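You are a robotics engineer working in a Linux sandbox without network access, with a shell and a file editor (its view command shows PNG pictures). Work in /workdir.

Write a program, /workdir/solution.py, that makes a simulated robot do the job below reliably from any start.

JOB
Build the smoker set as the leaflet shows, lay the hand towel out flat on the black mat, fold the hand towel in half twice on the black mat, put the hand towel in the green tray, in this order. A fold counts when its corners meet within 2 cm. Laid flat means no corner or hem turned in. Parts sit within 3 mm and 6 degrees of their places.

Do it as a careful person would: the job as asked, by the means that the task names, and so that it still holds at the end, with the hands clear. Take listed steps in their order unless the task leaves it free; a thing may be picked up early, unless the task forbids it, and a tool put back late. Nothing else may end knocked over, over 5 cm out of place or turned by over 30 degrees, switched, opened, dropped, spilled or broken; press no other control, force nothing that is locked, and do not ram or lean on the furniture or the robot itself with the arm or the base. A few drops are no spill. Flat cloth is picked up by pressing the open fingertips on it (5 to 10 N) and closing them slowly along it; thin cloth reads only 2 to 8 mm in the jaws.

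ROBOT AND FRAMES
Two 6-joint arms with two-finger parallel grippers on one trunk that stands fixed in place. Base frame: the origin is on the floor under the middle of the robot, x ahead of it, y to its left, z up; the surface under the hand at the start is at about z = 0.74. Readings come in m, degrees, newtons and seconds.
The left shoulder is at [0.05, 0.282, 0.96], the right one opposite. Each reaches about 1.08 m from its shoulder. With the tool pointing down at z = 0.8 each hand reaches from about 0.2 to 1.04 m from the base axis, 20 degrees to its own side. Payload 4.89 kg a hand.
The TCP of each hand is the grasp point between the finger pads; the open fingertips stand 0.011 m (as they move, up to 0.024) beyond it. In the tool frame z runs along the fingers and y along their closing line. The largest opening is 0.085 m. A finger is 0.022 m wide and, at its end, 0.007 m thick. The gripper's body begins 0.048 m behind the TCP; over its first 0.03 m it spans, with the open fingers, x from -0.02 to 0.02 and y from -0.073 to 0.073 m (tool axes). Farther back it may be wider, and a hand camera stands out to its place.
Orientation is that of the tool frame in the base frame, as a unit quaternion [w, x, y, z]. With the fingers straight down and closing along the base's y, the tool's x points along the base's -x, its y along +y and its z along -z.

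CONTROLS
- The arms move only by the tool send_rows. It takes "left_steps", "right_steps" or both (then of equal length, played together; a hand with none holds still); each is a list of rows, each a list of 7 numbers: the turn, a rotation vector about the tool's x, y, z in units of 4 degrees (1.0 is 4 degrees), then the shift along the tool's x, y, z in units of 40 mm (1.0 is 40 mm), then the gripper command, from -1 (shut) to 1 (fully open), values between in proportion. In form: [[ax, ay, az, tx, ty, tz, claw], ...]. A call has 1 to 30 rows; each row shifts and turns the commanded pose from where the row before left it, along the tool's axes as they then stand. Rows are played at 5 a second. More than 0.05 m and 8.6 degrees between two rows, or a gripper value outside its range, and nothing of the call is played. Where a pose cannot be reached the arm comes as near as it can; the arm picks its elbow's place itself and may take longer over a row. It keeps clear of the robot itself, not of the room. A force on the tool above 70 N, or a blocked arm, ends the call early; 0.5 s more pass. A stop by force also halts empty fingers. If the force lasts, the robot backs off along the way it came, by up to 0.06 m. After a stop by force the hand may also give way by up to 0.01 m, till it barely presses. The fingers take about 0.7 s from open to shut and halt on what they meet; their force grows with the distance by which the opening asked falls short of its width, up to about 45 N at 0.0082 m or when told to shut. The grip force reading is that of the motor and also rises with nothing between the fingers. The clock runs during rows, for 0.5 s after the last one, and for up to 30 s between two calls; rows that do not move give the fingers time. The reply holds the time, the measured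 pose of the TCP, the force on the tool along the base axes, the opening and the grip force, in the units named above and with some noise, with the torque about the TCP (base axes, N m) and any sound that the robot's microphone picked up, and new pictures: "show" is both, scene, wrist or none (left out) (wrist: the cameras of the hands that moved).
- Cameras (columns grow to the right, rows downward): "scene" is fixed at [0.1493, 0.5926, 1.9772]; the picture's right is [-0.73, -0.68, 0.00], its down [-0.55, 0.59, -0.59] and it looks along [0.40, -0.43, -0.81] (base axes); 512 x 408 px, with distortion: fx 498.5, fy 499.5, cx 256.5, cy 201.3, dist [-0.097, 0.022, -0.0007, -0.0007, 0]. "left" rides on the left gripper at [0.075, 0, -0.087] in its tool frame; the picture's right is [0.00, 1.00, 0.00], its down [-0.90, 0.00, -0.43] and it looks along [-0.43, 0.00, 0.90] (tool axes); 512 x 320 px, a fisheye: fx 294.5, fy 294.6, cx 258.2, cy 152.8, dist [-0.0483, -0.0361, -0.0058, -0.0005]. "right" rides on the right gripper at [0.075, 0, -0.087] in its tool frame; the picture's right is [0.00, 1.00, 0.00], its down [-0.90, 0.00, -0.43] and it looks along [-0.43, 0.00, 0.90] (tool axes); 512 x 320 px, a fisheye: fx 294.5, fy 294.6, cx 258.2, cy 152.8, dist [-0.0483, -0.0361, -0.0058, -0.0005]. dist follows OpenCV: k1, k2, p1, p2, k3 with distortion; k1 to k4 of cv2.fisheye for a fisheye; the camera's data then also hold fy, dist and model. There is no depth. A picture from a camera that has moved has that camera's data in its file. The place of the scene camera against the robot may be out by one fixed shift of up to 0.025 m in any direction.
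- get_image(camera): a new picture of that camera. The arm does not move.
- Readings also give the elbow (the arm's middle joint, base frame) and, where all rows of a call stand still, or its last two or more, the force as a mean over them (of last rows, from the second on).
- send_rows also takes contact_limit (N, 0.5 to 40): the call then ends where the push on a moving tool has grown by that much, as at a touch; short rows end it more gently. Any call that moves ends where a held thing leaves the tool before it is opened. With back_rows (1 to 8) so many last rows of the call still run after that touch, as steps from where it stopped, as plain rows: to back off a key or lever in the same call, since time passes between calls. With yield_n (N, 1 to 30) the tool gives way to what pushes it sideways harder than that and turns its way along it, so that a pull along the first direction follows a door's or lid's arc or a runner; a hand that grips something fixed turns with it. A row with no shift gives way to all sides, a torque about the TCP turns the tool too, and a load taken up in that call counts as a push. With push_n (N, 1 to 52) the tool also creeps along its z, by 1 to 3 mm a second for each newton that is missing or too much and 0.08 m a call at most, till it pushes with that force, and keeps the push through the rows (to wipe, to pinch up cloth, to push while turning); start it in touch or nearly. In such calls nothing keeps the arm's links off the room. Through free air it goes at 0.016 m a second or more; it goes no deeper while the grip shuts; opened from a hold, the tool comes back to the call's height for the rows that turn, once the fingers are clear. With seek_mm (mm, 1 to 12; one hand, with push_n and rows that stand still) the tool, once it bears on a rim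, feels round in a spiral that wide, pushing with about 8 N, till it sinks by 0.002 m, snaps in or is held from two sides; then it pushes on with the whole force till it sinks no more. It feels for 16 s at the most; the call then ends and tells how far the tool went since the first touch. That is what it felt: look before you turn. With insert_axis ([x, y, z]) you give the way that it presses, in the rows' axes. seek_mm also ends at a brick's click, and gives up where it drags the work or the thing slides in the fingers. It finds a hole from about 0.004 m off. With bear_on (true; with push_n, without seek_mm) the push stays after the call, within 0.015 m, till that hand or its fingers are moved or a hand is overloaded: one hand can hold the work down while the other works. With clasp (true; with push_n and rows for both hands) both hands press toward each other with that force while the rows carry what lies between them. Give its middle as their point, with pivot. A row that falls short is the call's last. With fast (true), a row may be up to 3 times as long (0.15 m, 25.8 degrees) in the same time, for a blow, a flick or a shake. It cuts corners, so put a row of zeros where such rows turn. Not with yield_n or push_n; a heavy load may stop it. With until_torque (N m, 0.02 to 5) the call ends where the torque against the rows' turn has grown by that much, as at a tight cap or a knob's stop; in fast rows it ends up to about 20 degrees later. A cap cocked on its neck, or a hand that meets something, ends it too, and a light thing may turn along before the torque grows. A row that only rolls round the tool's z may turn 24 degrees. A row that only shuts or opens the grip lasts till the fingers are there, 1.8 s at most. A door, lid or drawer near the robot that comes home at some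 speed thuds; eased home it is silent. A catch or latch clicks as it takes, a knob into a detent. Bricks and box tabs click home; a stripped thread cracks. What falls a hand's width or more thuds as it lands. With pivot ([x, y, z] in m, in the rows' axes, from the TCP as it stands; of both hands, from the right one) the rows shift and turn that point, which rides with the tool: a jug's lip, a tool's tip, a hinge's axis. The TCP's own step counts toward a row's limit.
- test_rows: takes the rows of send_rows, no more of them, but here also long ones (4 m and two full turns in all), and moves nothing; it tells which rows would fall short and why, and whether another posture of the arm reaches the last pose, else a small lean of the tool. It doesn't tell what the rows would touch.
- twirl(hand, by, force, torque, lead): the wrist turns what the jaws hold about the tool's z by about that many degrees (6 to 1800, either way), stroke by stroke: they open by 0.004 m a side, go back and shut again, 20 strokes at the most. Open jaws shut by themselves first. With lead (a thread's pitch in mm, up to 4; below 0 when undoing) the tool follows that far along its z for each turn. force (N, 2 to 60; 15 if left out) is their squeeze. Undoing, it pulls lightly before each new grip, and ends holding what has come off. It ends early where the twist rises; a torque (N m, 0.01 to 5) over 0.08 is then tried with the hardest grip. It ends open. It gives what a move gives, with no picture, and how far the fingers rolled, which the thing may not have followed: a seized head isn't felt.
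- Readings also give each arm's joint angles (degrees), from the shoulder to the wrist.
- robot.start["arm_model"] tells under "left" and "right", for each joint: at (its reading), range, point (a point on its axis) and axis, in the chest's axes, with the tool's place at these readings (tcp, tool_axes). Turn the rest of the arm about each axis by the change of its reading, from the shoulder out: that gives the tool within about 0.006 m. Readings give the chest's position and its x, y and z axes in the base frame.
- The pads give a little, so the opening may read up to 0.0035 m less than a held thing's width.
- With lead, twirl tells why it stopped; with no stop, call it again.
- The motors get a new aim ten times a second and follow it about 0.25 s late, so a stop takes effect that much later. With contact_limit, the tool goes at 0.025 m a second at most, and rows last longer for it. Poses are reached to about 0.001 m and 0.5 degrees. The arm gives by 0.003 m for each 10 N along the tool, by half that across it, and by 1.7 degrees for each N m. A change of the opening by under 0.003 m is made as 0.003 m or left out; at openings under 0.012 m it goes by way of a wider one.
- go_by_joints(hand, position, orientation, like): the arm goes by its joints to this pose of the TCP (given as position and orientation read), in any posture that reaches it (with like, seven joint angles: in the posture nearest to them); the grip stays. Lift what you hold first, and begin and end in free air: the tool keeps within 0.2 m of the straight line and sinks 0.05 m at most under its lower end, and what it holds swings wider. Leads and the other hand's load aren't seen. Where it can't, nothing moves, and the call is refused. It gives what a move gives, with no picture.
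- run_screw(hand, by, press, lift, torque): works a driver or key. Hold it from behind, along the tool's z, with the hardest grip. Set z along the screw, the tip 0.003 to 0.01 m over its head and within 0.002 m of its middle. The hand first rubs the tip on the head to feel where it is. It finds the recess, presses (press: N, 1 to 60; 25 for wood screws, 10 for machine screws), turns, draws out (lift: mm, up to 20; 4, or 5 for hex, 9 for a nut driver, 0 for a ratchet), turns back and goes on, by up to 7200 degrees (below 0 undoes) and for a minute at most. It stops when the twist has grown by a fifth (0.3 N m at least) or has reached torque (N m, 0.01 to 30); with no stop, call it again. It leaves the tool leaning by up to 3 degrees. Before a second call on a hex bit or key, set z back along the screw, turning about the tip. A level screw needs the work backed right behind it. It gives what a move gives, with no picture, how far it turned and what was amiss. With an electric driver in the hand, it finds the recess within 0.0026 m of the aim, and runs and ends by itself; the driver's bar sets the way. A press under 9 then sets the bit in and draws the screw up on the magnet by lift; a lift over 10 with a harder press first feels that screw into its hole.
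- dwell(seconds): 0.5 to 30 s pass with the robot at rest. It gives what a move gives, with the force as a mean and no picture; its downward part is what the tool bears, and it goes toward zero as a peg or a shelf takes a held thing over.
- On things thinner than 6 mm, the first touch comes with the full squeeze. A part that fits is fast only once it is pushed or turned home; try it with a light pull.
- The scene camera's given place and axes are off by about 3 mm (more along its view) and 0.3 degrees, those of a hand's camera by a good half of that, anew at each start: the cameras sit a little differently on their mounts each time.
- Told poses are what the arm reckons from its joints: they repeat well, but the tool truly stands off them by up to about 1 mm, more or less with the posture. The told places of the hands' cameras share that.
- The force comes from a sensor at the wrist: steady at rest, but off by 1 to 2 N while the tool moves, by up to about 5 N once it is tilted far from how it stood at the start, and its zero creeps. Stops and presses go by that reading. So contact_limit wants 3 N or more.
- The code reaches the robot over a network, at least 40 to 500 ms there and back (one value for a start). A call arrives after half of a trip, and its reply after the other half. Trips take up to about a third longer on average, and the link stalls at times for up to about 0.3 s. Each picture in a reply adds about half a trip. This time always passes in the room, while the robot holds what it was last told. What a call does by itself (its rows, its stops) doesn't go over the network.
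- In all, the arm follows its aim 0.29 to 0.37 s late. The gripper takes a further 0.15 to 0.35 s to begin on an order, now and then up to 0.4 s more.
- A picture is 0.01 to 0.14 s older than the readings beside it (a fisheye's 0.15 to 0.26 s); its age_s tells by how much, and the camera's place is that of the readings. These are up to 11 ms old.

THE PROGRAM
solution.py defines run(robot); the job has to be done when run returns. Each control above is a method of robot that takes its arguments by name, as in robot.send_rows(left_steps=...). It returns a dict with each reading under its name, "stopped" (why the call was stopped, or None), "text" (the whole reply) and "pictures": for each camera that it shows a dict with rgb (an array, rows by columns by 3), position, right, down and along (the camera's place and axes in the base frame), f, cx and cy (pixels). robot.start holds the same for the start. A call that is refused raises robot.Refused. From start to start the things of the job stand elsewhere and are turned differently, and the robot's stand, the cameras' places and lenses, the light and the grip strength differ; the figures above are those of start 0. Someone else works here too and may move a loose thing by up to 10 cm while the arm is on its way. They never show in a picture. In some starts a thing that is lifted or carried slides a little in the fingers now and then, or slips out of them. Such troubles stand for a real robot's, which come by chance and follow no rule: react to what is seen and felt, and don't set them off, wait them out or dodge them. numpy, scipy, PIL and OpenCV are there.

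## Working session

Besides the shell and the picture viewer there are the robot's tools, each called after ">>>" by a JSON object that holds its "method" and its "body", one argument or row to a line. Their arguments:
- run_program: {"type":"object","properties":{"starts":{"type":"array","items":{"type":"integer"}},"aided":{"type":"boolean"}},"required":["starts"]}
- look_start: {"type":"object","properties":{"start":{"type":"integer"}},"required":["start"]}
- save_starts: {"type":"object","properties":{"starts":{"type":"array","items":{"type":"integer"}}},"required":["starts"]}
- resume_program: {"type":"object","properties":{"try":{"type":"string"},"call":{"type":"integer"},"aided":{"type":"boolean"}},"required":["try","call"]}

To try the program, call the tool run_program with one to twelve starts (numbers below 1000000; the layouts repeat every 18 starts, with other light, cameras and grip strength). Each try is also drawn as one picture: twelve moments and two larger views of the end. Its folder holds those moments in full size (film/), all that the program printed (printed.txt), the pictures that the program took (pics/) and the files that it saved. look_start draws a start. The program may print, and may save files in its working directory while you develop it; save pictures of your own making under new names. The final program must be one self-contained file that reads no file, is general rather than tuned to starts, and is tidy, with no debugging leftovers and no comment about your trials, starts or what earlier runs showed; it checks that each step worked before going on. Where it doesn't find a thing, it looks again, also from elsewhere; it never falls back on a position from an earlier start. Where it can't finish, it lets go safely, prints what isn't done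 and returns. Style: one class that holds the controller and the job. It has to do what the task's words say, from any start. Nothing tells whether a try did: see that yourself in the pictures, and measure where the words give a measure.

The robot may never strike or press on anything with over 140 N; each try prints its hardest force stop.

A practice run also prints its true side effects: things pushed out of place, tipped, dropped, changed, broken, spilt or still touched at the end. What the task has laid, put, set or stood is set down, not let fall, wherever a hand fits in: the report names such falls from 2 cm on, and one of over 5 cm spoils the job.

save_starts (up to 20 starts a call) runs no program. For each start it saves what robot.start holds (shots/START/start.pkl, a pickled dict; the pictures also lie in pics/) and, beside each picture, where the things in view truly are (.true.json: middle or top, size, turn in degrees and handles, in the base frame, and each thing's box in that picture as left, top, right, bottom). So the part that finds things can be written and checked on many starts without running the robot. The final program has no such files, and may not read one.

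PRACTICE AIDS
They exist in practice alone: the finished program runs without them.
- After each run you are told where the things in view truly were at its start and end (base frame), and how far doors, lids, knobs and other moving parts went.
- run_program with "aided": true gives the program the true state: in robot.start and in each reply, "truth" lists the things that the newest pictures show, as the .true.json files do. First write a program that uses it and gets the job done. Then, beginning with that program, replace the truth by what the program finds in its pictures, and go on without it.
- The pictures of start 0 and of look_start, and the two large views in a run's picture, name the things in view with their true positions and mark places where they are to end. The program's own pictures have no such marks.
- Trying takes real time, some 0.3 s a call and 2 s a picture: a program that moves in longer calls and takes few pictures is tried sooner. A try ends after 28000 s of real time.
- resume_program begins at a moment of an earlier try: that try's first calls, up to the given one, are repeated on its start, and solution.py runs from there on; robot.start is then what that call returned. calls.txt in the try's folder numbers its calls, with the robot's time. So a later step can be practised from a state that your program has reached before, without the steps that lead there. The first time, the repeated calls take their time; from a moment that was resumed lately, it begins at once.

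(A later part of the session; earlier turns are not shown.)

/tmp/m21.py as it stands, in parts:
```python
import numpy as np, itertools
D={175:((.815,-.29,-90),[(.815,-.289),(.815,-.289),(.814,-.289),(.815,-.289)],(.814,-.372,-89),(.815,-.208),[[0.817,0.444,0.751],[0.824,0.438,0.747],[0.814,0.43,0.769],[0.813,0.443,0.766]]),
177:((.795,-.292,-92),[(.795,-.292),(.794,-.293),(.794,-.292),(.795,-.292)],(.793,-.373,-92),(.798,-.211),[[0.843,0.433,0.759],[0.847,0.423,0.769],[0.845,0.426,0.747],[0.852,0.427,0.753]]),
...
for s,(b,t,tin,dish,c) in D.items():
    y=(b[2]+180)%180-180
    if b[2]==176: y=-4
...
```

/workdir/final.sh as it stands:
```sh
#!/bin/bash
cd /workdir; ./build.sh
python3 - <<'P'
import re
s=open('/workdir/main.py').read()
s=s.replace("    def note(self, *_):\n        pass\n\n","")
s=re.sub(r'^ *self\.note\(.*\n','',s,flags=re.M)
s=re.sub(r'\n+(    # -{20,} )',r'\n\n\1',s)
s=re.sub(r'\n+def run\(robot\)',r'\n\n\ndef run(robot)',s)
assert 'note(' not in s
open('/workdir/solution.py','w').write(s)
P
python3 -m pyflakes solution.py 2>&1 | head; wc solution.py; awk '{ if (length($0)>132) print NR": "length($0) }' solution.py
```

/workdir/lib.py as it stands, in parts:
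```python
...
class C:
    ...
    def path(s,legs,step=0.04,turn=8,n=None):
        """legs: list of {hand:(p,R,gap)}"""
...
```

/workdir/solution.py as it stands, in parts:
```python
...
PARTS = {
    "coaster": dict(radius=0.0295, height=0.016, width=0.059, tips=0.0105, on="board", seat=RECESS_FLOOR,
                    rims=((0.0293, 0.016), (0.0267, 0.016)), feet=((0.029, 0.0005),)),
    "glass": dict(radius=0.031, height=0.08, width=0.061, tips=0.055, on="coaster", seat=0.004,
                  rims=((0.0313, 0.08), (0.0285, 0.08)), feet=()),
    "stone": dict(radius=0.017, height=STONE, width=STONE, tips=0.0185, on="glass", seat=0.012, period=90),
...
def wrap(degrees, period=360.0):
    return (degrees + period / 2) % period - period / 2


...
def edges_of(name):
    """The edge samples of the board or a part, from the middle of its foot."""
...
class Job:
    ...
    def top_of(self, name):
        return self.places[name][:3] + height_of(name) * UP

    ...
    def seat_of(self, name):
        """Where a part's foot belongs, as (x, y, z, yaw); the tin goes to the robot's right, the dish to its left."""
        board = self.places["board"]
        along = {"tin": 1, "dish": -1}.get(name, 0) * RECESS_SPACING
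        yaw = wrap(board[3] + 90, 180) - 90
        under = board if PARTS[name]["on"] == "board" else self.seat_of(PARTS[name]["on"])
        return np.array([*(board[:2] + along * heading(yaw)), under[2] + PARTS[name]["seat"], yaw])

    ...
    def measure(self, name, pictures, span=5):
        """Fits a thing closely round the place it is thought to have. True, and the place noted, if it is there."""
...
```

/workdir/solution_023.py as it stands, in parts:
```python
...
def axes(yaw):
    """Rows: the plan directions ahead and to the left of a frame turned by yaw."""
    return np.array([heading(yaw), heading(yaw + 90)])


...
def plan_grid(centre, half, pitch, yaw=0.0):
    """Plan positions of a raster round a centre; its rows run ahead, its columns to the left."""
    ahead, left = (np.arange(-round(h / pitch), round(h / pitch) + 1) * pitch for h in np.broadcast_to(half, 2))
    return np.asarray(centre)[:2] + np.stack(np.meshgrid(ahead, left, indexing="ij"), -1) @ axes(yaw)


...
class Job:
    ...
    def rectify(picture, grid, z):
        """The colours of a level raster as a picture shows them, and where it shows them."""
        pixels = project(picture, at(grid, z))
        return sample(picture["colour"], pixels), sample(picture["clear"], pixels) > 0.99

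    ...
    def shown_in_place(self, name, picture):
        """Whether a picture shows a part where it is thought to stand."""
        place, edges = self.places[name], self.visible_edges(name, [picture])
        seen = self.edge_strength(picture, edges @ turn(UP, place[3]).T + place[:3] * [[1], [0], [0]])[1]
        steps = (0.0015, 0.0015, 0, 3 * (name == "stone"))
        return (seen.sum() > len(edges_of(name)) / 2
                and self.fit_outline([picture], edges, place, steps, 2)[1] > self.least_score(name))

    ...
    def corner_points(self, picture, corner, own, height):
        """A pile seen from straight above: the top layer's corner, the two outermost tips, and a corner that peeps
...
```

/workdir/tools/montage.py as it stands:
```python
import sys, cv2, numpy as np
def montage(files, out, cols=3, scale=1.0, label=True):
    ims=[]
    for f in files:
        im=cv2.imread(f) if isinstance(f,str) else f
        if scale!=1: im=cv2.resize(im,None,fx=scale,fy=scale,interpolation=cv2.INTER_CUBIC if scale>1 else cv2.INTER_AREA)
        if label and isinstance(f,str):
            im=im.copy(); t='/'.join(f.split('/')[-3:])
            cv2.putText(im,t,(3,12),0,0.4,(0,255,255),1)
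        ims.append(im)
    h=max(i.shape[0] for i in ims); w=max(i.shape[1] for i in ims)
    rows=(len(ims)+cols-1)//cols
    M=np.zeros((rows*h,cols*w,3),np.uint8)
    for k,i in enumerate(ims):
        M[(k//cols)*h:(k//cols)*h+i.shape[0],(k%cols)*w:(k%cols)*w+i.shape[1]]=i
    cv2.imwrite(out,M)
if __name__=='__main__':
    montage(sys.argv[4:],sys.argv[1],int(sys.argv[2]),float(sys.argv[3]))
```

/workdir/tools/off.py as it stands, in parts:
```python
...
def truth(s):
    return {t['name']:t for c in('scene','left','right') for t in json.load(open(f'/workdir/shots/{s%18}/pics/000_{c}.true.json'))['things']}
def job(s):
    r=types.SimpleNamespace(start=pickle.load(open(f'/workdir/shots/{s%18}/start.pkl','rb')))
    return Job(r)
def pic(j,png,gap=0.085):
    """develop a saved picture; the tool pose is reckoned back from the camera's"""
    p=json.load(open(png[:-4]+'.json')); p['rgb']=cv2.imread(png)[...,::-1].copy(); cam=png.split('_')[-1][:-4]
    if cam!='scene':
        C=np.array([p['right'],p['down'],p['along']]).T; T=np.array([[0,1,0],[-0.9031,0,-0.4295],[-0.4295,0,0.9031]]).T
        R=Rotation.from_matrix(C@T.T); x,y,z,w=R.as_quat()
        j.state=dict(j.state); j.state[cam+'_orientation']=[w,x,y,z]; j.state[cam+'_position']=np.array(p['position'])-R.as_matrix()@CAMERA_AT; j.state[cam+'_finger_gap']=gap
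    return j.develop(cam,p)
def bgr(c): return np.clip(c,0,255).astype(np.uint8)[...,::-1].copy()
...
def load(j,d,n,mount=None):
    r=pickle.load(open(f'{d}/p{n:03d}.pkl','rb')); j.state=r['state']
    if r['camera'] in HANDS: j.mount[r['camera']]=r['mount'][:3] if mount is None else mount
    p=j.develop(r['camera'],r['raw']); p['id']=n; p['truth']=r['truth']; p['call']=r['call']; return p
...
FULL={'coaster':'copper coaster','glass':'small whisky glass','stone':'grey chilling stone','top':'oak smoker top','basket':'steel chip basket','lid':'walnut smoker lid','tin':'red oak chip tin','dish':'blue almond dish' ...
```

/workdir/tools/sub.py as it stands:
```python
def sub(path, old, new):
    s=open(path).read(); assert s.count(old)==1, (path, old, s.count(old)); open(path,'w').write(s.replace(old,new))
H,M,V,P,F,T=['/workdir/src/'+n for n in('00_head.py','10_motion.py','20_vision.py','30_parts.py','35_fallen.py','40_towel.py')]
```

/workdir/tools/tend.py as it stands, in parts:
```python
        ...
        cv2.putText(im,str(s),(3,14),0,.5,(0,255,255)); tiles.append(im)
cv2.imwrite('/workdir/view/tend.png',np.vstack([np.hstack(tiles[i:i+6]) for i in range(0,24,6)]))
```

```bash
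cd /workdir/tools && python3 - <<'E'
from sub import *
sub(P,'return (seen.sum() > len(edges_of(name)) / 2\n','return (seen.sum() > 0.4 * len(edges_of(name))\n')
E
cd /workdir && ./final.sh | tail -2; cp solution.py solution_023.py; rm -rf src_v12; cp -r src src_v12; diff solution_021.py solution.py; grep -n -i "truth\|open(\|practice\|start [0-9]\|note(" solution.py
cat > /tmp/t2.py <<'E'
import sys; sys.path.insert(0,'/workdir/tools')
from off import *
for s,ns in ((36,(32,83)),(192,(35,87)),(209,(33,)),(195,(39,131,168))):
    j=job(s); T=truth(s); j.table=0.74
    for n,f in FULL.items():
        if f in T: t=T[f]; j.places[n]=np.array([*t['centre'][:2],0.74,t['yaw']])
    for k in ns:
        p=pic(j,f'/workdir/runs/022_start{s}/pics/{k:03d}_right.png'); a=j.shown_in_place('tin',p)
        keep=j.places['tin'].copy(); j.places['tin'][:2]+=[0.03,0.02]; b=j.shown_in_place('tin',p); j.places['tin']=keep
        print(s,k,a,b,end=' | ')
E
python3 /tmp/t2.py; echo
```

```text
python3.13: No module named pyflakes
  1972  13486 114596 solution.py
857,867c857,874
<     def strayed(self, name, pictures):
<         """Whether a part's place is unknown, or the pictures show that place without it."""
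<         if name not in self.places:
<             return True
<         place, steps, scores = self.places[name], (0.0015, 0.0015, 0, 3 * (name == "stone")), []
<         for picture in pictures:
<             edges = self.visible_edges(name, [picture])
<             seen = self.edge_strength(picture, edges @ turn(UP, place[3]).T + place[:3] * [[1], [0], [0]])[1]
<             if seen.sum() > len(edges_of(name)) / 2:
<                 scores.append(self.fit_outline([picture], edges, place, steps, 2)[1])
<         return max(scores, default=1) < self.least_score(name)
---
>     def shown_in_place(self, name, picture):
>         """Whether a picture shows a part where it is thought to stand."""
>         place, edges = self.places[name], self.visible_edges(name, [picture])
>         seen = self.edge_strength(picture, edges @ turn(UP, place[3]).T + place[:3] * [[1], [0], [0]])[1]
>         steps = (0.0015, 0.0015, 0, 3 * (name == "stone"))
>         return (seen.sum() > 0.4 * len(edges_of(name))
>                 and self.fit_outline([picture], edges, place, steps, 2)[1] > self.least_score(name))
> 
>     def confirm_places(self, names, pictures):
>         """Makes sure that loose parts still stand where they did: looks at any that the pictures don't show there."""
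>         strays = [name for name in names if name not in self.places]
>         for name in names:
>             if name in self.places and not any(self.shown_in_place(name, picture) for picture in pictures):
>                 pictures = [self.close_look(self.top_of(name), self.yaw_of(self.pose("right")[1]), 0.28), *pictures]
>                 if not self.shown_in_place(name, pictures[0]):
>                     strays.append(name)
>         if strays:
>             self.search(strays)
1114,1117c1121
<                         strays = [other for other in loose if other != name and self.strayed(other, close)]
<                         if strays:
<                             self.search(strays)
<                         return
---
>                         return self.confirm_places([other for other in loose if other != name], close)
36 32 True False | 36 83 True False | 192 35 True False | 192 87 True False | 209 33 True False | 195 39 True False | 195 131 True False | 195 168 True False | 
```

>>> {"method": "run_program", "body": {
  "starts": [211,214,216,218]
}}

```text
start 211: the program ran to its end; ended at 777 s after 290 calls; force stops 0; side effects: none; picture: runs/023_start211/film.png
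truly, at the start (base frame, m): slate serving board middle [0.815, -0.29, 0.747], turned -90.0 degrees; copper coaster middle [0.673, -0.226, 0.748], turned -164.0 degrees; small whisky glass middle [0.815, -0.493, 0.78], turned 119.0 degrees; grey chilling stone middle [0.716, -0.311, 0.752], turned -93.0 degrees; oak smoker top middle [0.691, -0.537, 0.759], turned -68.0 degrees; steel chip basket middle [0.649, -0.149, 0.751], turned 52.0 degrees; walnut smoker lid middle [0.588, -0.268, 0.757], turned -115.0 degrees; red oak chip tin middle [0.57, -0.359, 0.763], turned -144.0 degrees; blue almond dish middle [0.683, -0.418, 0.754], turned -74.0 degrees; hand towel middle [0.624, 0.362, 0.758], its own corners [[0.601, 0.412, 0.743], [0.537, 0.327, 0.746], [0.565, 0.273, 0.761], [0.639, 0.408, 0.762]], 35% lying open; black mat top [0.705, 0.045, 0.742], turned -90.0 degrees; tray top [0.87, 0.373, 0.744], turned -99.0 degrees
truly, at the end (base frame, m): slate serving board middle [0.815, -0.29, 0.747], turned -90.0 degrees; copper coaster middle [0.814, -0.291, 0.756], turned -145.0 degrees; small whisky glass middle [0.814, -0.292, 0.792], turned 138.0 degrees; oak smoker top middle [0.815, -0.291, 0.843], turned -48.0 degrees; walnut smoker lid middle [0.814, -0.291, 0.879], turned -145.0 degrees; red oak chip tin middle [0.815, -0.372, 0.771], turned -92.0 degrees; blue almond dish middle [0.814, -0.21, 0.762], turned -144.0 degrees; hand towel middle [0.882, 0.373, 0.76], its own corners [[0.83, 0.445, 0.747], [0.822, 0.447, 0.757], [0.832, 0.451, 0.76], [0.832, 0.44, 0.77]], 25% lying open; black mat top [0.705, 0.045, 0.742], turned -90.0 degrees; tray top [0.87, 0.373, 0.744], turned -99.0 degrees
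truly, parts that move: pink gift box inner wall turns from 90 (shut) to 0 (open) degrees: -0 at the start, -0 to -0 on the way, -0 at the end; pink gift box wall top turns from 90 (shut) to 0 (open) degrees: -0 at the start, -0 to -0 on the way, -0 at the end; pink gift box front wall turns from 90 (shut) to 0 (open) degrees: -0 at the start, -0 to -0 on the way, -0 at the end; pink gift box left front ear turns from 90 (shut) to 0 (open) degrees: -0 at the start, -0 to -0 on the way, -0 at the end; pink gift box right front ear turns from 90 (shut) to 0 (open) degrees: -0 at the start, -0 to -0 on the way, -0 at the end
Done: the smoker set is built and the folded hand towel lies in the green tray.

start 214: the program ran to its end; ended at 1803 s after 624 calls; force stops 0; side effects: none; picture: runs/023_start214/film.png
truly, at the start (base frame, m): slate serving board middle [0.77, 0.005, 0.747], turned 57.0 degrees; copper coaster middle [0.533, 0.16, 0.748], turned -117.0 degrees; small whisky glass middle [0.58, 0.053, 0.78], turned -103.0 degrees; grey chilling stone middle [0.444, 0.217, 0.752], turned 55.0 degrees; oak smoker top middle [0.471, 0.025, 0.759], turned -79.0 degrees; steel chip basket middle [0.589, 0.239, 0.751], turned -37.0 degrees; walnut smoker lid middle [0.425, 0.141, 0.757], turned -121.0 degrees; red oak chip tin middle [0.526, -0.136, 0.763], turned -174.0 degrees; blue almond dish middle [0.602, -0.045, 0.754], turned 64.0 degrees; hand towel middle [0.523, 0.826, 0.757], its own corners [[0.487, 0.865, 0.743], [0.453, 0.765, 0.745], [0.491, 0.723, 0.763], [0.521, 0.874, 0.767]], 35% lying open; black mat top [0.605, 0.445, 0.742], turned -90.0 degrees; tray top [0.787, 0.773, 0.744], turned -105.0 degrees
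truly, at the end (base frame, m): slate serving board middle [0.77, 0.005, 0.747], turned 57.0 degrees; copper coaster middle [0.77, 0.006, 0.756], turned -115.0 degrees; small whisky glass middle [0.77, 0.007, 0.792], turned -116.0 degrees; oak smoker top middle [0.77, 0.006, 0.843], turned -92.0 degrees; walnut smoker lid middle [0.77, 0.006, 0.879], turned -154.0 degrees; red oak chip tin middle [0.726, -0.062, 0.771], turned -119.0 degrees; hand towel middle [0.794, 0.776, 0.76], its own corners [[0.749, 0.848, 0.763], [0.755, 0.86, 0.756], [0.746, 0.861, 0.75], [0.766, 0.858, 0.748]], 25% lying open; black mat top [0.605, 0.445, 0.742], turned -90.0 degrees; tray top [0.787, 0.773, 0.744], turned -105.0 degrees; pink gift box right front ear middle [0.487, -0.431, 0.741], turned to -0.0 degrees (shut 90.0, open 0.0); pink gift box front wall middle [0.59, -0.43, 0.741], turned to -0.0 degrees (shut 90.0, open 0.0); pink gift box wall top middle [0.59, -0.4, 0.741], turned to -0.0 degrees (shut 90.0, open 0.0); pink gift box inner wall middle [0.59, -0.371, 0.741], turned to -0.0 degrees (shut 90.0, open 0.0); pink gift box right side middle [0.487, -0.538, 0.741], turned to -0.0 degrees (shut 90.0, open 0.0); pink gift box middle [0.59, -0.538, 0.741], turned 180.0 degrees; pink gift box left front ear middle [0.693, -0.431, 0.741], turned to -0.0 degrees (shut 90.0, open 0.0)
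truly, parts that move: pink gift box inner wall turns from 90 (shut) to 0 (open) degrees: -0 at the start, -0 to -0 on the way, -0 at the end; pink gift box front wall turns from 90 (shut) to 0 (open) degrees: -0 at the start, -0 to -0 on the way, -0 at the end; pink gift box left front ear turns from 90 (shut) to 0 (open) degrees: -0 at the start, -0 to -0 on the way, -0 at the end; pink gift box wall top turns from 90 (shut) to 0 (open) degrees: -0 at the start, -0 to -0 on the way, -0 at the end; pink gift box right front ear turns from 90 (shut) to 0 (open) degrees: -0 at the start, -0 to -0 on the way, -0 at the end; pink gift box left side turns from 90 (shut) to 0 (open) degrees: -0 at the start, -0 to -0 on the way, -0 at the end; pink gift box right side turns from 90 (shut) to 0 (open) degrees: -0 at the start, -0 to -0 on the way, -0 at the end
Done: the smoker set is built and the folded hand towel lies in the green tray.

start 216: the program ran to its end; ended at 1303 s after 495 calls; force stops 0; side effects: none; picture: runs/023_start216/film.png
truly, at the start (base frame, m): slate serving board middle [0.844, -0.32, 0.747], turned -100.0 degrees; copper coaster middle [0.674, -0.216, 0.748], turned 95.0 degrees; small whisky glass middle [0.725, -0.334, 0.78], turned -87.0 degrees; grey chilling stone middle [0.605, -0.462, 0.752], turned -10.0 degrees; oak smoker top middle [0.637, -0.341, 0.759], turned -89.0 degrees; steel chip basket middle [0.73, -0.151, 0.751], turned -5.0 degrees; walnut smoker lid middle [0.593, -0.198, 0.757], turned 5.0 degrees; red oak chip tin middle [0.673, -0.575, 0.763], turned 80.0 degrees; blue almond dish middle [0.702, -0.472, 0.754], turned -74.0 degrees; hand towel middle [0.672, 0.35, 0.757], its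 own corners [[0.653, 0.395, 0.743], [0.581, 0.327, 0.745], [0.612, 0.242, 0.75], [0.725, 0.366, 0.769]], 41% lying open; black mat top [0.755, 0.045, 0.742], turned -90.0 degrees; tray top [0.905, 0.388, 0.744], turned -88.0 degrees; green tray middle [0.905, 0.388, 0.75], turned -88.0 degrees
truly, at the end (base frame, m): slate serving board middle [0.844, -0.32, 0.747], turned -100.0 degrees; copper coaster middle [0.845, -0.32, 0.756], turned 84.0 degrees; small whisky glass middle [0.845, -0.319, 0.792], turned -82.0 degrees; oak smoker top middle [0.845, -0.32, 0.843], turned -78.0 degrees; walnut smoker lid middle [0.845, -0.32, 0.879], turned -3.0 degrees; red oak chip tin middle [0.831, -0.399, 0.771], turned -103.0 degrees; blue almond dish middle [0.859, -0.24, 0.762], turned -144.0 degrees; hand towel middle [0.914, 0.389, 0.76], its own corners [[0.844, 0.458, 0.761], [0.853, 0.448, 0.773], [0.849, 0.45, 0.749], [0.85, 0.455, 0.756]], 24% lying open; black mat top [0.755, 0.045, 0.742], turned -90.0 degrees; tray top [0.905, 0.388, 0.744], turned -88.0 degrees
truly, parts that move: pink gift box inner wall turns from 90 (shut) to 0 (open) degrees: -0 at the start, -0 to -0 on the way, -0 at the end; pink gift box wall top turns from 90 (shut) to 0 (open) degrees: -0 at the start, -0 to -0 on the way, -0 at the end; pink gift box right front ear turns from 90 (shut) to 0 (open) degrees: -0 at the start, -0 to -0 on the way, -0 at the end; pink gift box front wall turns from 90 (shut) to 0 (open) degrees: -0 at the start, -0 to -0 on the way, -0 at the end; pink gift box left front ear turns from 90 (shut) to 0 (open) degrees: -0 at the start, -0 to -0 on the way, -0 at the end
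Done: the smoker set is built and the folded hand towel lies in the green tray.

start 218: the program ran to its end; ended at 1740 s after 632 calls; force stops 0; side effects: none; picture: runs/023_start218/film.png
truly, at the start (base frame, m): slate serving board middle [0.862, -0.326, 0.747], turned -88.0 degrees; copper coaster middle [0.746, -0.263, 0.748], turned -89.0 degrees; small whisky glass middle [0.717, -0.342, 0.78], turned -92.0 degrees; grey chilling stone middle [0.593, -0.289, 0.752], turned 101.0 degrees; oak smoker top middle [0.614, -0.399, 0.759], turned -170.0 degrees; steel chip basket middle [0.767, -0.196, 0.752], turned 42.0 degrees; walnut smoker lid middle [0.654, -0.226, 0.757], turned -107.0 degrees; red oak chip tin middle [0.627, -0.565, 0.763], turned -52.0 degrees; blue almond dish middle [0.737, -0.5, 0.754], turned -30.0 degrees; hand towel middle [0.677, 0.318, 0.758], its own corners [[0.659, 0.368, 0.743], [0.591, 0.289, 0.745], [0.609, 0.237, 0.757], [0.694, 0.359, 0.775]], 35% lying open; black mat top [0.755, -0.005, 0.742], turned -90.0 degrees; tray top [0.91, 0.304, 0.744], turned -88.0 degrees; green tray middle [0.91, 0.304, 0.75], turned -88.0 degrees
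truly, at the end (base frame, m): slate serving board middle [0.862, -0.326, 0.747], turned -88.0 degrees; copper coaster middle [0.861, -0.327, 0.756], turned -6.0 degrees; small whisky glass middle [0.862, -0.326, 0.792], turned -90.0 degrees; oak smoker top middle [0.862, -0.326, 0.843], turned -155.0 degrees; walnut smoker lid middle [0.861, -0.326, 0.879], turned -115.0 degrees; red oak chip tin middle [0.864, -0.407, 0.771], turned -89.0 degrees; blue almond dish middle [0.86, -0.246, 0.762], turned -98.0 degrees; hand towel middle [0.915, 0.306, 0.76], its own corners [[0.848, 0.373, 0.758], [0.851, 0.36, 0.768], [0.85, 0.367, 0.747], [0.847, 0.371, 0.753]], 24% lying open; black mat top [0.755, -0.005, 0.742], turned -90.0 degrees; tray top [0.91, 0.304, 0.744], turned -88.0 degrees
truly, parts that move: pink gift box inner wall turns from 90 (shut) to 0 (open) degrees: -0 at the start, -0 to -0 on the way, -0 at the end; pink gift box wall top turns from 90 (shut) to 0 (open) degrees: -0 at the start, -0 to -0 on the way, -0 at the end; pink gift box front wall turns from 90 (shut) to 0 (open) degrees: -0 at the start, -0 to -0 on the way, -0 at the end; pink gift box left front ear turns from 90 (shut) to 0 (open) degrees: -0 at the start, -0 to -0 on the way, -0 at the end; pink gift box right front ear turns from 90 (shut) to 0 (open) degrees: -0 at the start, -0 to -0 on the way, -0 at the end
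Done: the smoker set is built and the folded hand towel lies in the green tray.
```

```bash
cd /workdir; python3 - <<'E'
s=open('/tmp/m21.py').read()
D='''D={211:((.815,-.29,-90),[(.814,-.291),(.814,-.292),(.815,-.291),(.814,-.291)],(.815,-.372,-92),(.814,-.21),[[0.83,0.445,0.747],[0.822,0.447,0.757],[0.832,0.451,0.76],[0.832,0.44,0.77]]),
214:((.77,.005,-123),[(.77,.006),(.77,.007),(.77,.006),(.77,.006)],(.726,-.062,-119),None,[[0.749,0.848,0.763],[0.755,0.86,0.756],[0.746,0.861,0.75],[0.766,0.858,0.748]]),
216:((.844,-.32,-100),[(.845,-.32),(.845,-.319),(.845,-.32),(.845,-.32)],(.831,-.399,-103),(.859,-.24),[[0.844,0.458,0.761],[0.853,0.448,0.773],[0.849,0.45,0.749],[0.85,0.455,0.756]]),
218:((.862,-.326,-88),[(.861,-.327),(.862,-.326),(.862,-.326),(.861,-.326)],(.864,-.407,-89),(.86,-.246),[[0.848,0.373,0.758],[0.851,0.36,0.768],[0.85,0.367,0.747],[0.847,0.371,0.753]])}
'''
s='import numpy as np, itertools\n'+D+s[s.index('for s,'):].replace('y=(b[2]+180)%180-180','y=b[2]')
open('/tmp/m23.py','w').write(s)
E
python3 /tmp/m23.py
cd tools; python3 - <<'E'
from off import *
src=open('/tmp/m23.py').read(); exec(src[:src.index('for s,')])
TY={211:-9,214:-15,216:2,218:2}
tiles=[]
for s,v in D.items():
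    c=np.array(v[4]); j=job(s); files=sorted(glob.glob(f'/workdir/runs/023_start{s}/pics/*.png'))[-2:]
    ps=[pic(j,f) for f in files]; own=axes(TY[s])*[[1],[-1]]; corner=c[:,:2].mean(0)-0.004*own.sum(0)
    found=[j.corner_points(p,corner,own,0.018) for p in ps]
    print(s,[None if f is None else np.round((f-corner)@own.T*1e3).astype(int).tolist() for f in found],'true',np.round(np.c_[(c[:,:2]-corner)@own.T,c[:,2]-.74][np.argsort(c[:,2])]*1e3).astype(int).tolist())
    for p,f in zip(ps,found):
        pitch=0.0002; local=plan_grid([0.012,0.012],0.03,pitch); im=bgr(j.rectify(p,corner+local@own,0.758)[0])
        px=lambda q:tuple(int(x) for x in (((q[:2]-corner)@own.T-local[0,0])/pitch)[::-1])
        for k,q in enumerate(c[np.argsort(c[:,2])]):
            e=p['position']; q=e+(q-e)*(0.758-e[2])/(q[2]-e[2]); cv2.circle(im,px(q),3,(0,0,255),-1); cv2.putText(im,str(k+1),px(q),0,.45,(0,0,255))
        if f is not None:
            for q in f: cv2.drawMarker(im,px(q),(255,0,0),0,8)
        cv2.putText(im,str(s),(3,14),0,.5,(0,255,255)); tiles.append(im)
cv2.imwrite('/workdir/view/tend.png',np.vstack([np.hstack(tiles[i:i+4]) for i in range(0,8,4)]))
E
```

```text
211 tower [1.4, 2.2, 1.0, 1.4] tin 0.9 -2 dish 1.5 corners xy 12.2 3d 23.6
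214 tower [1.0, 2.0, 1.0, 1.0] tin 1.0 4 dish None corners xy 20.2 3d 24.8
216 tower [1.0, 1.4, 1.0, 1.0] tin 1.4 -3 dish 0.9 corners xy 13.5 3d 24.4
218 tower [1.4, 0.0, 0.0, 1.0] tin 0.8 -1 dish 1.3 corners xy 13.3 3d 22.2
211 [[[8, 7], [-2, 3], [7, -3], [7, -4]], [[9, 8], [-2, 3], [8, -3], [8, -4]]] true [[5, 5, 7], [-3, 4, 17], [6, -2, 20], [8, 9, 30]]
214 [[[1, 14], [-3, 3], [-4, 3], [5, 1]], [[4, 12], [-1, 2], [-1, 2], [8, -1]]] true [[15, 0, 8], [-5, 2, 10], [4, 1, 16], [1, 14, 23]]
216 [[[5, 11], [0, -1], [-1, 0], [0, -1]], [[7, 14], [0, 1], [0, 1], [0, 0]]] true [[4, 7, 9], [5, 2, 16], [-1, -1, 21], [8, 9, 33]]
218 [[[4, 11], [4, -3], [4, -3], [4, -4]], [[4, 12], [1, 2], [4, -1], [6, -2]]] true [[5, 5, 7], [2, 1, 13], [3, -1, 18], [6, 12, 28]]
```

View /workdir/view/tend.png

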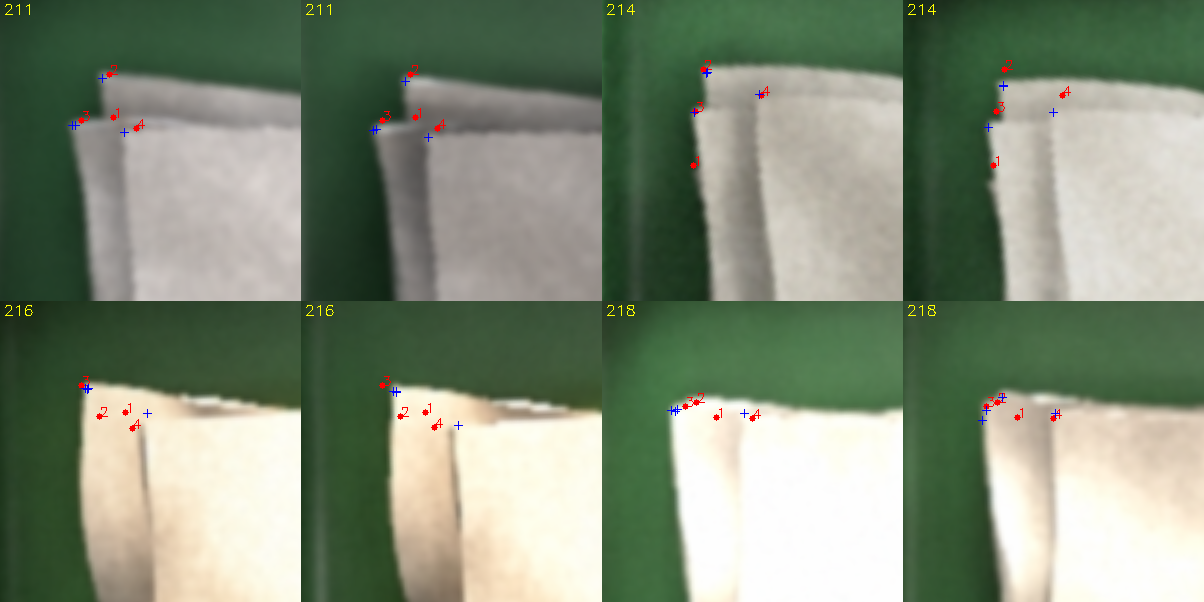

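View /workdir/runs/023_start214/film.png

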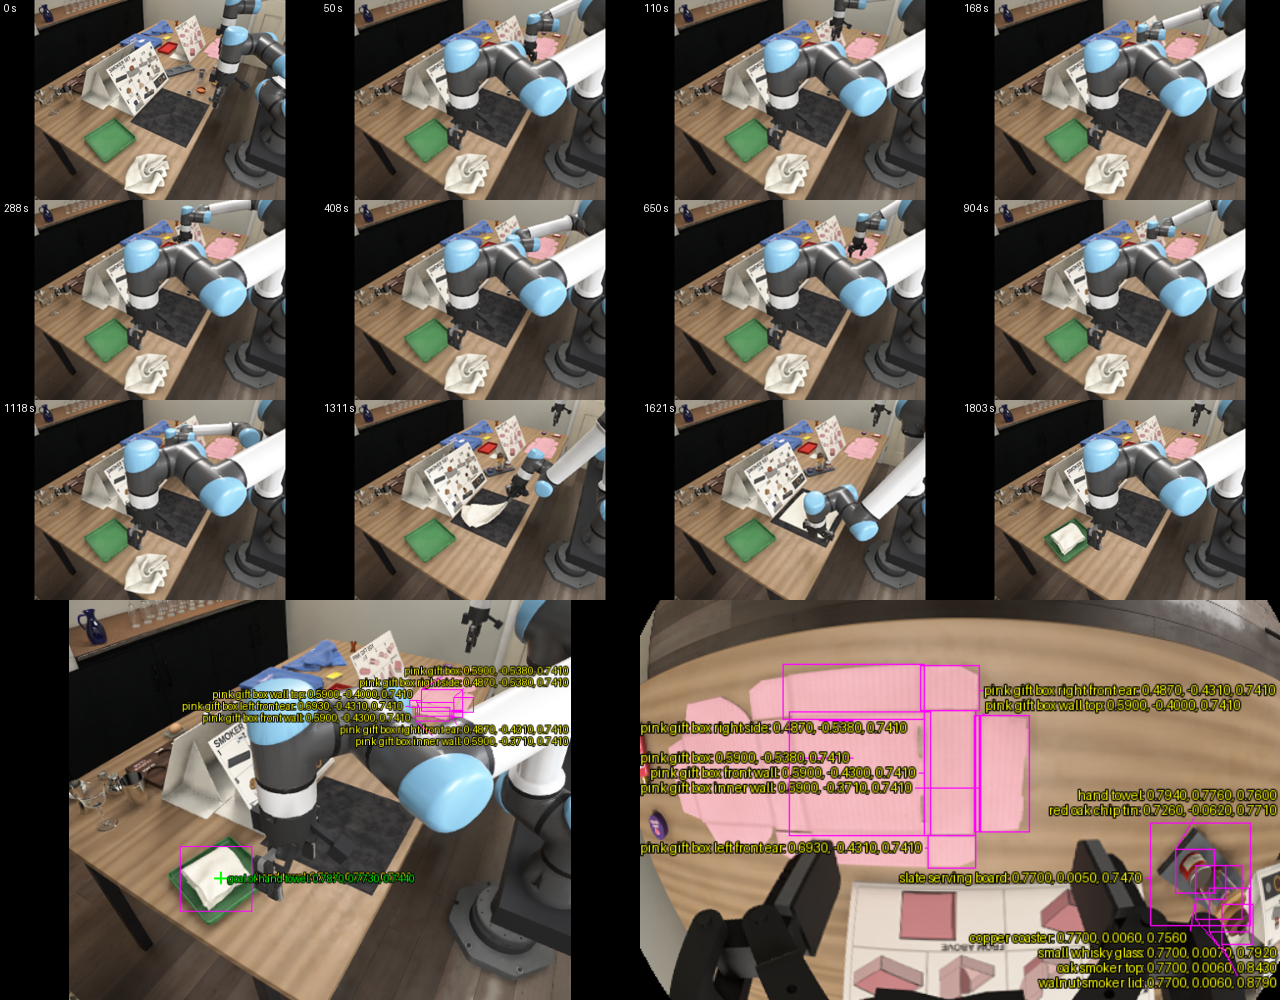

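```bash
cd /workdir && python3 - <<'E'
import cv2,numpy as np,glob,json
fs=sorted(glob.glob('runs/023_start214/pics/*right.png'))
t=[];
for f in fs:
    p=json.load(open(f[:-4]+'.json'))
    if p['position'][2]>1.05: continue
    im=cv2.resize(cv2.imread(f)[:, 76:436],(135,120),interpolation=cv2.INTER_AREA); cv2.putText(im,f.split('/')[-1][:3],(2,12),0,.42,(0,255,255),1); t.append(im)
print(len(fs),len(t))
while len(t)%12: t.append(t[0]*0)
cv2.imwrite('view/a.png',np.vstack([np.hstack(t[i:i+12]) for i in range(0,len(t),12)]))
E
```

```text
177 123
```

View /workdir/view/a.png

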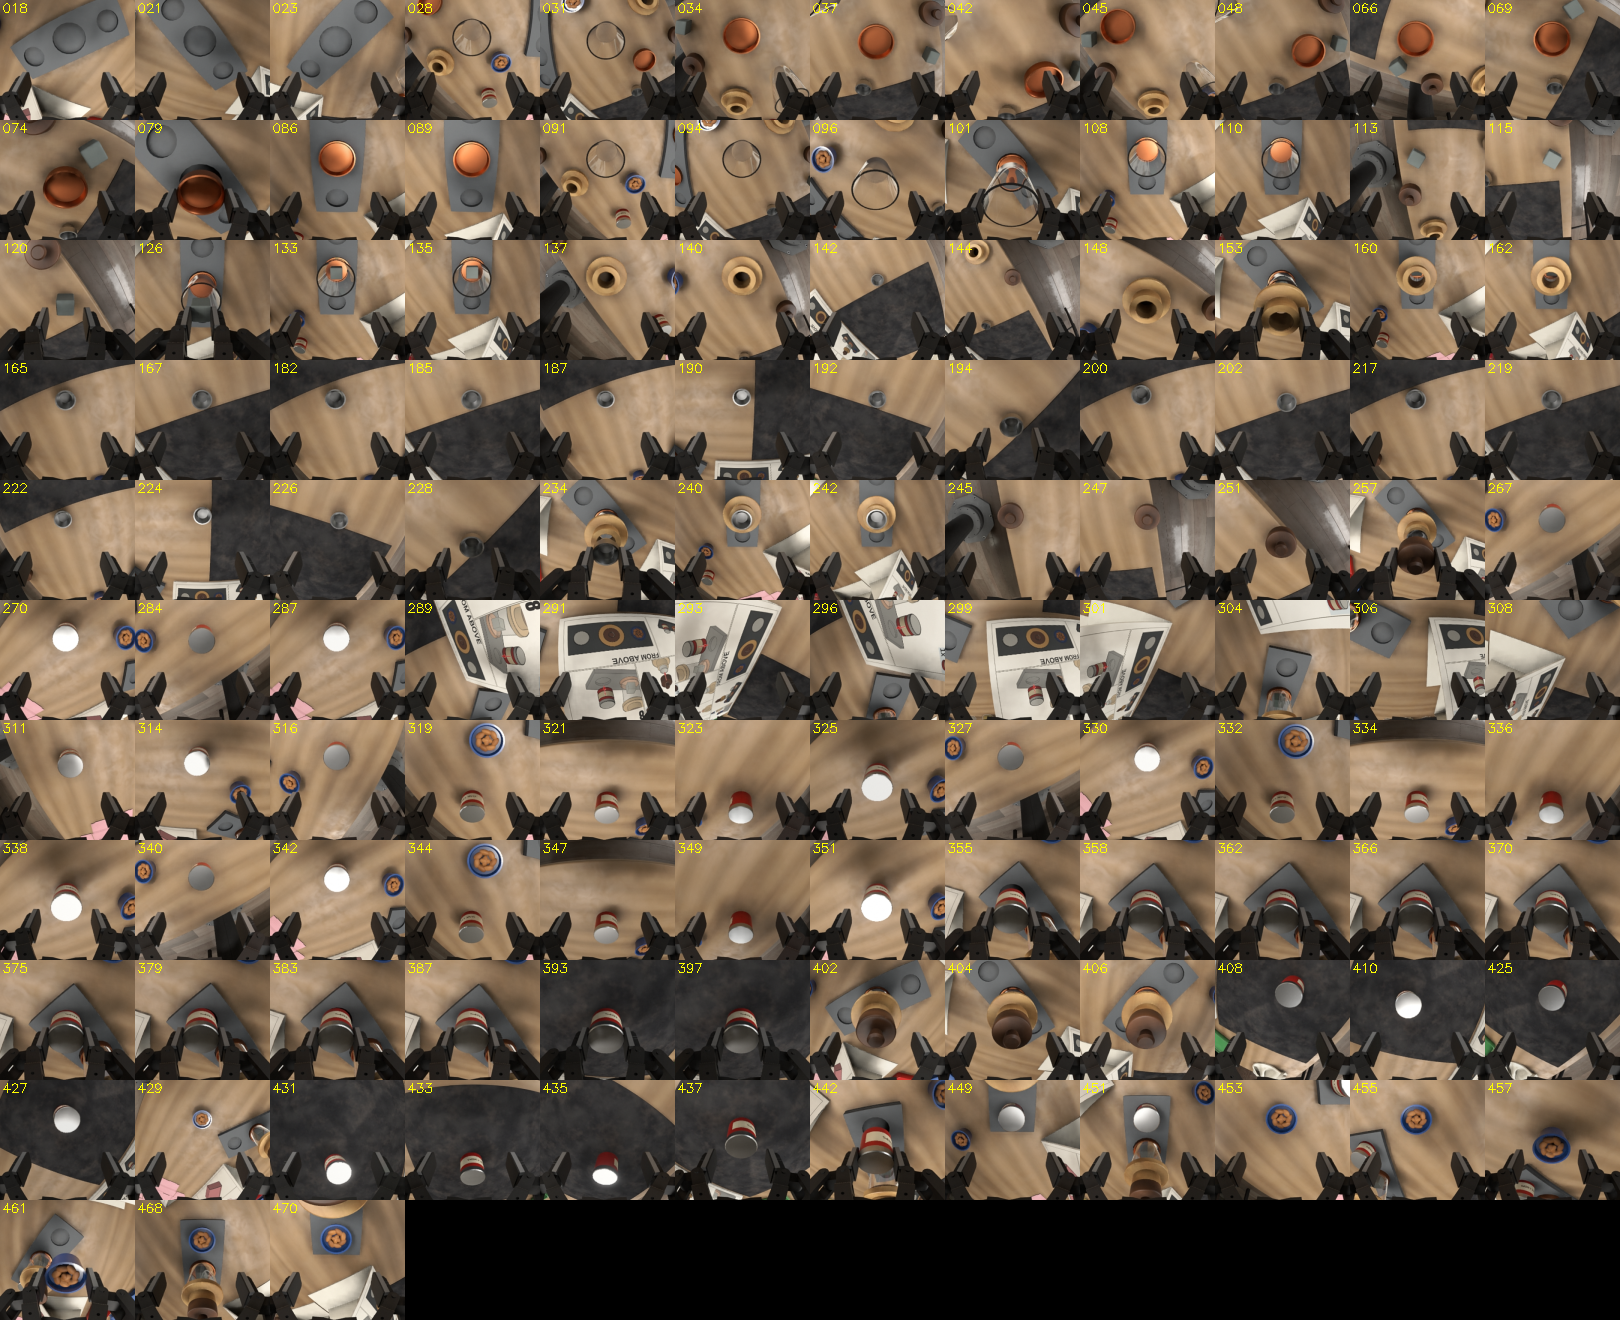

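```bash
cd /workdir/tools && cat > thid.py <<'E'
from off import *
D={}
for n in('21','23'):
    src=open(f'/tmp/m{n}.py').read(); g={}; exec(src[:src.index('for s,')],g); D.update({(n,s):v for s,v in g['D'].items()})
tiles=[]
for (n,s),v in list(D.items())[-10:]:
    j=job(s); j.table=0.74; files=sorted(glob.glob(f'/workdir/runs/0{n}_start{s}/pics/*right.png'))
    P={f:np.array(json.load(open(f[:-4]+'.json'))['position']) for f in files}
    row=[]; out=[]
    for name,look,tower in (('stone','glass',v[1][1]),('basket','basket',v[1][2])):
        j.places={'board':np.array([*v[0][:2],0.74,v[0][2]])}; j.seated=[]
        for k in PARTS:
            j.places[k]=j.seat_of(k)
            if k==name: break
        top=j.top_of(look)
        fs=[f for f in files if abs(np.linalg.norm(P[f][:2]-top[:2])-0.0483)<0.06 and abs(np.linalg.norm(P[f]-top)-0.17)<0.0028]
        fs=fs[2:4] if name=='stone' else fs[-2:]
        ps=[pic(j,f) for f in fs]; seat=j.seat_of(name); ok=j.measure(name,ps,6); e=j.places[name]-seat
        out.append('%s %s %s %.1f mm %s'%(name,[f[-13:-10] for f in fs],ok,np.linalg.norm(e[:2])*1e3,round(wrap(e[3],90)) if name=='stone' else ''))
        if ps:
            im=bgr(j.rectify(ps[0],plan_grid(seat[:2],0.04,0.0005),j.top_of(name)[2])[0]); im=cv2.resize(im,(150,150)); cv2.drawMarker(im,(75,75),(0,0,255),0,8); cv2.putText(im,str(s),(2,14),0,.5,(0,255,255))
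        else: im=np.zeros((150,150,3),np.uint8)
        row.append(im)
    print(s,*out); tiles.append(np.vstack(row))
cv2.imwrite('/workdir/view/a.png',np.hstack(tiles))
E
python3 thid.py; cd /workdir; cmp solution.py runs/023_start211/solution.py && echo same; sed -n 1,30p solution.py; tail -22 solution.py; grep -c "^class " solution.py
```

```text
183 stone ['078', '102'] True 2.5 mm 0 basket ['144', '146'] True 1.4 mm 
184 stone ['173', '175'] True 6.0 mm -1 basket ['215', '217'] True 2.3 mm 
185 stone ['100', '103'] True 1.6 mm 2 basket ['162', '165'] True 2.2 mm 
186 stone ['112', '115'] True 1.0 mm -4 basket ['154', '156'] True 0.9 mm 
188 stone ['112', '114'] True 1.2 mm 0 basket ['153', '156'] True 1.5 mm 
190 stone ['099', '102'] True 3.4 mm -3 basket ['141', '144'] True 2.7 mm 
211 stone ['109', '112'] True 2.5 mm -2 basket ['158', '170'] True 2.5 mm 
214 stone ['133', '135'] True 1.7 mm 1 basket ['240', '242'] True 2.3 mm 
216 stone ['124', '126'] False 0.0 mm 0 basket ['198', '200'] True 1.2 mm 
218 stone ['114', '117'] True 4.8 mm 13 basket ['162', '165'] True 1.1 mm 
same
"""Builds the smoker set, then spreads the hand towel, folds it twice and puts it in the tray."""
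import functools
import itertools

import cv2
import numpy as np
from scipy import ndimage
from scipy.optimize import least_squares
from scipy.spatial.transform import Rotation

STEPS = ("build the smoker set", "lay the hand towel out flat", "fold it in half twice", "put it folded in the green tray")
HANDS = ("left", "right")
SIDE = {"left": 1, "right": -1}
OTHER = {"left": "right", "right": "left"}
UP = np.array([0.0, 0.0, 1.0])
FINGERS_DOWN = np.diag([-1.0, 1.0, -1.0])
CAMERA_AT = np.array([0.075, 0.0, -0.087])
OPEN = 0.085
UPPER_ARM, FOREARM = 0.425, 0.392
FULL_STRETCH = 0.809
FULL_ROLL = 168
TABLE = 0.74

MAT = np.array([0.336, 0.356])
MAT_THICKNESS = 0.002
TRAY = np.array([0.195, 0.195])
TRAY_HEIGHT = 0.02
TRAY_WALL = 0.005
TRAY_FLOOR = 0.002
TOWEL = 0.277
    def let_go_safely(self):
        """Sets down whatever the hands hold and parks them."""
        for hand in HANDS:
            if self.gap[hand] == 0:
                self.let_go_of_load(hand, min(self.opening(hand) + 0.015, OPEN))
        if self.mat is not None:
            self.rest(*HANDS)

    def run(self):
        try:
            self.survey()
            self.build_smoker()
            self.put_towel_away()
            print("Done: the smoker set is built and the folded hand towel lies in the green tray.")
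        except Exception as reason:
            print(f"Not done: {'; '.join(self.left_to_do)}. Stopped because {reason}.")
        finally:
            self.let_go_safely()


def run(robot):
    Job(robot).run()
1
```

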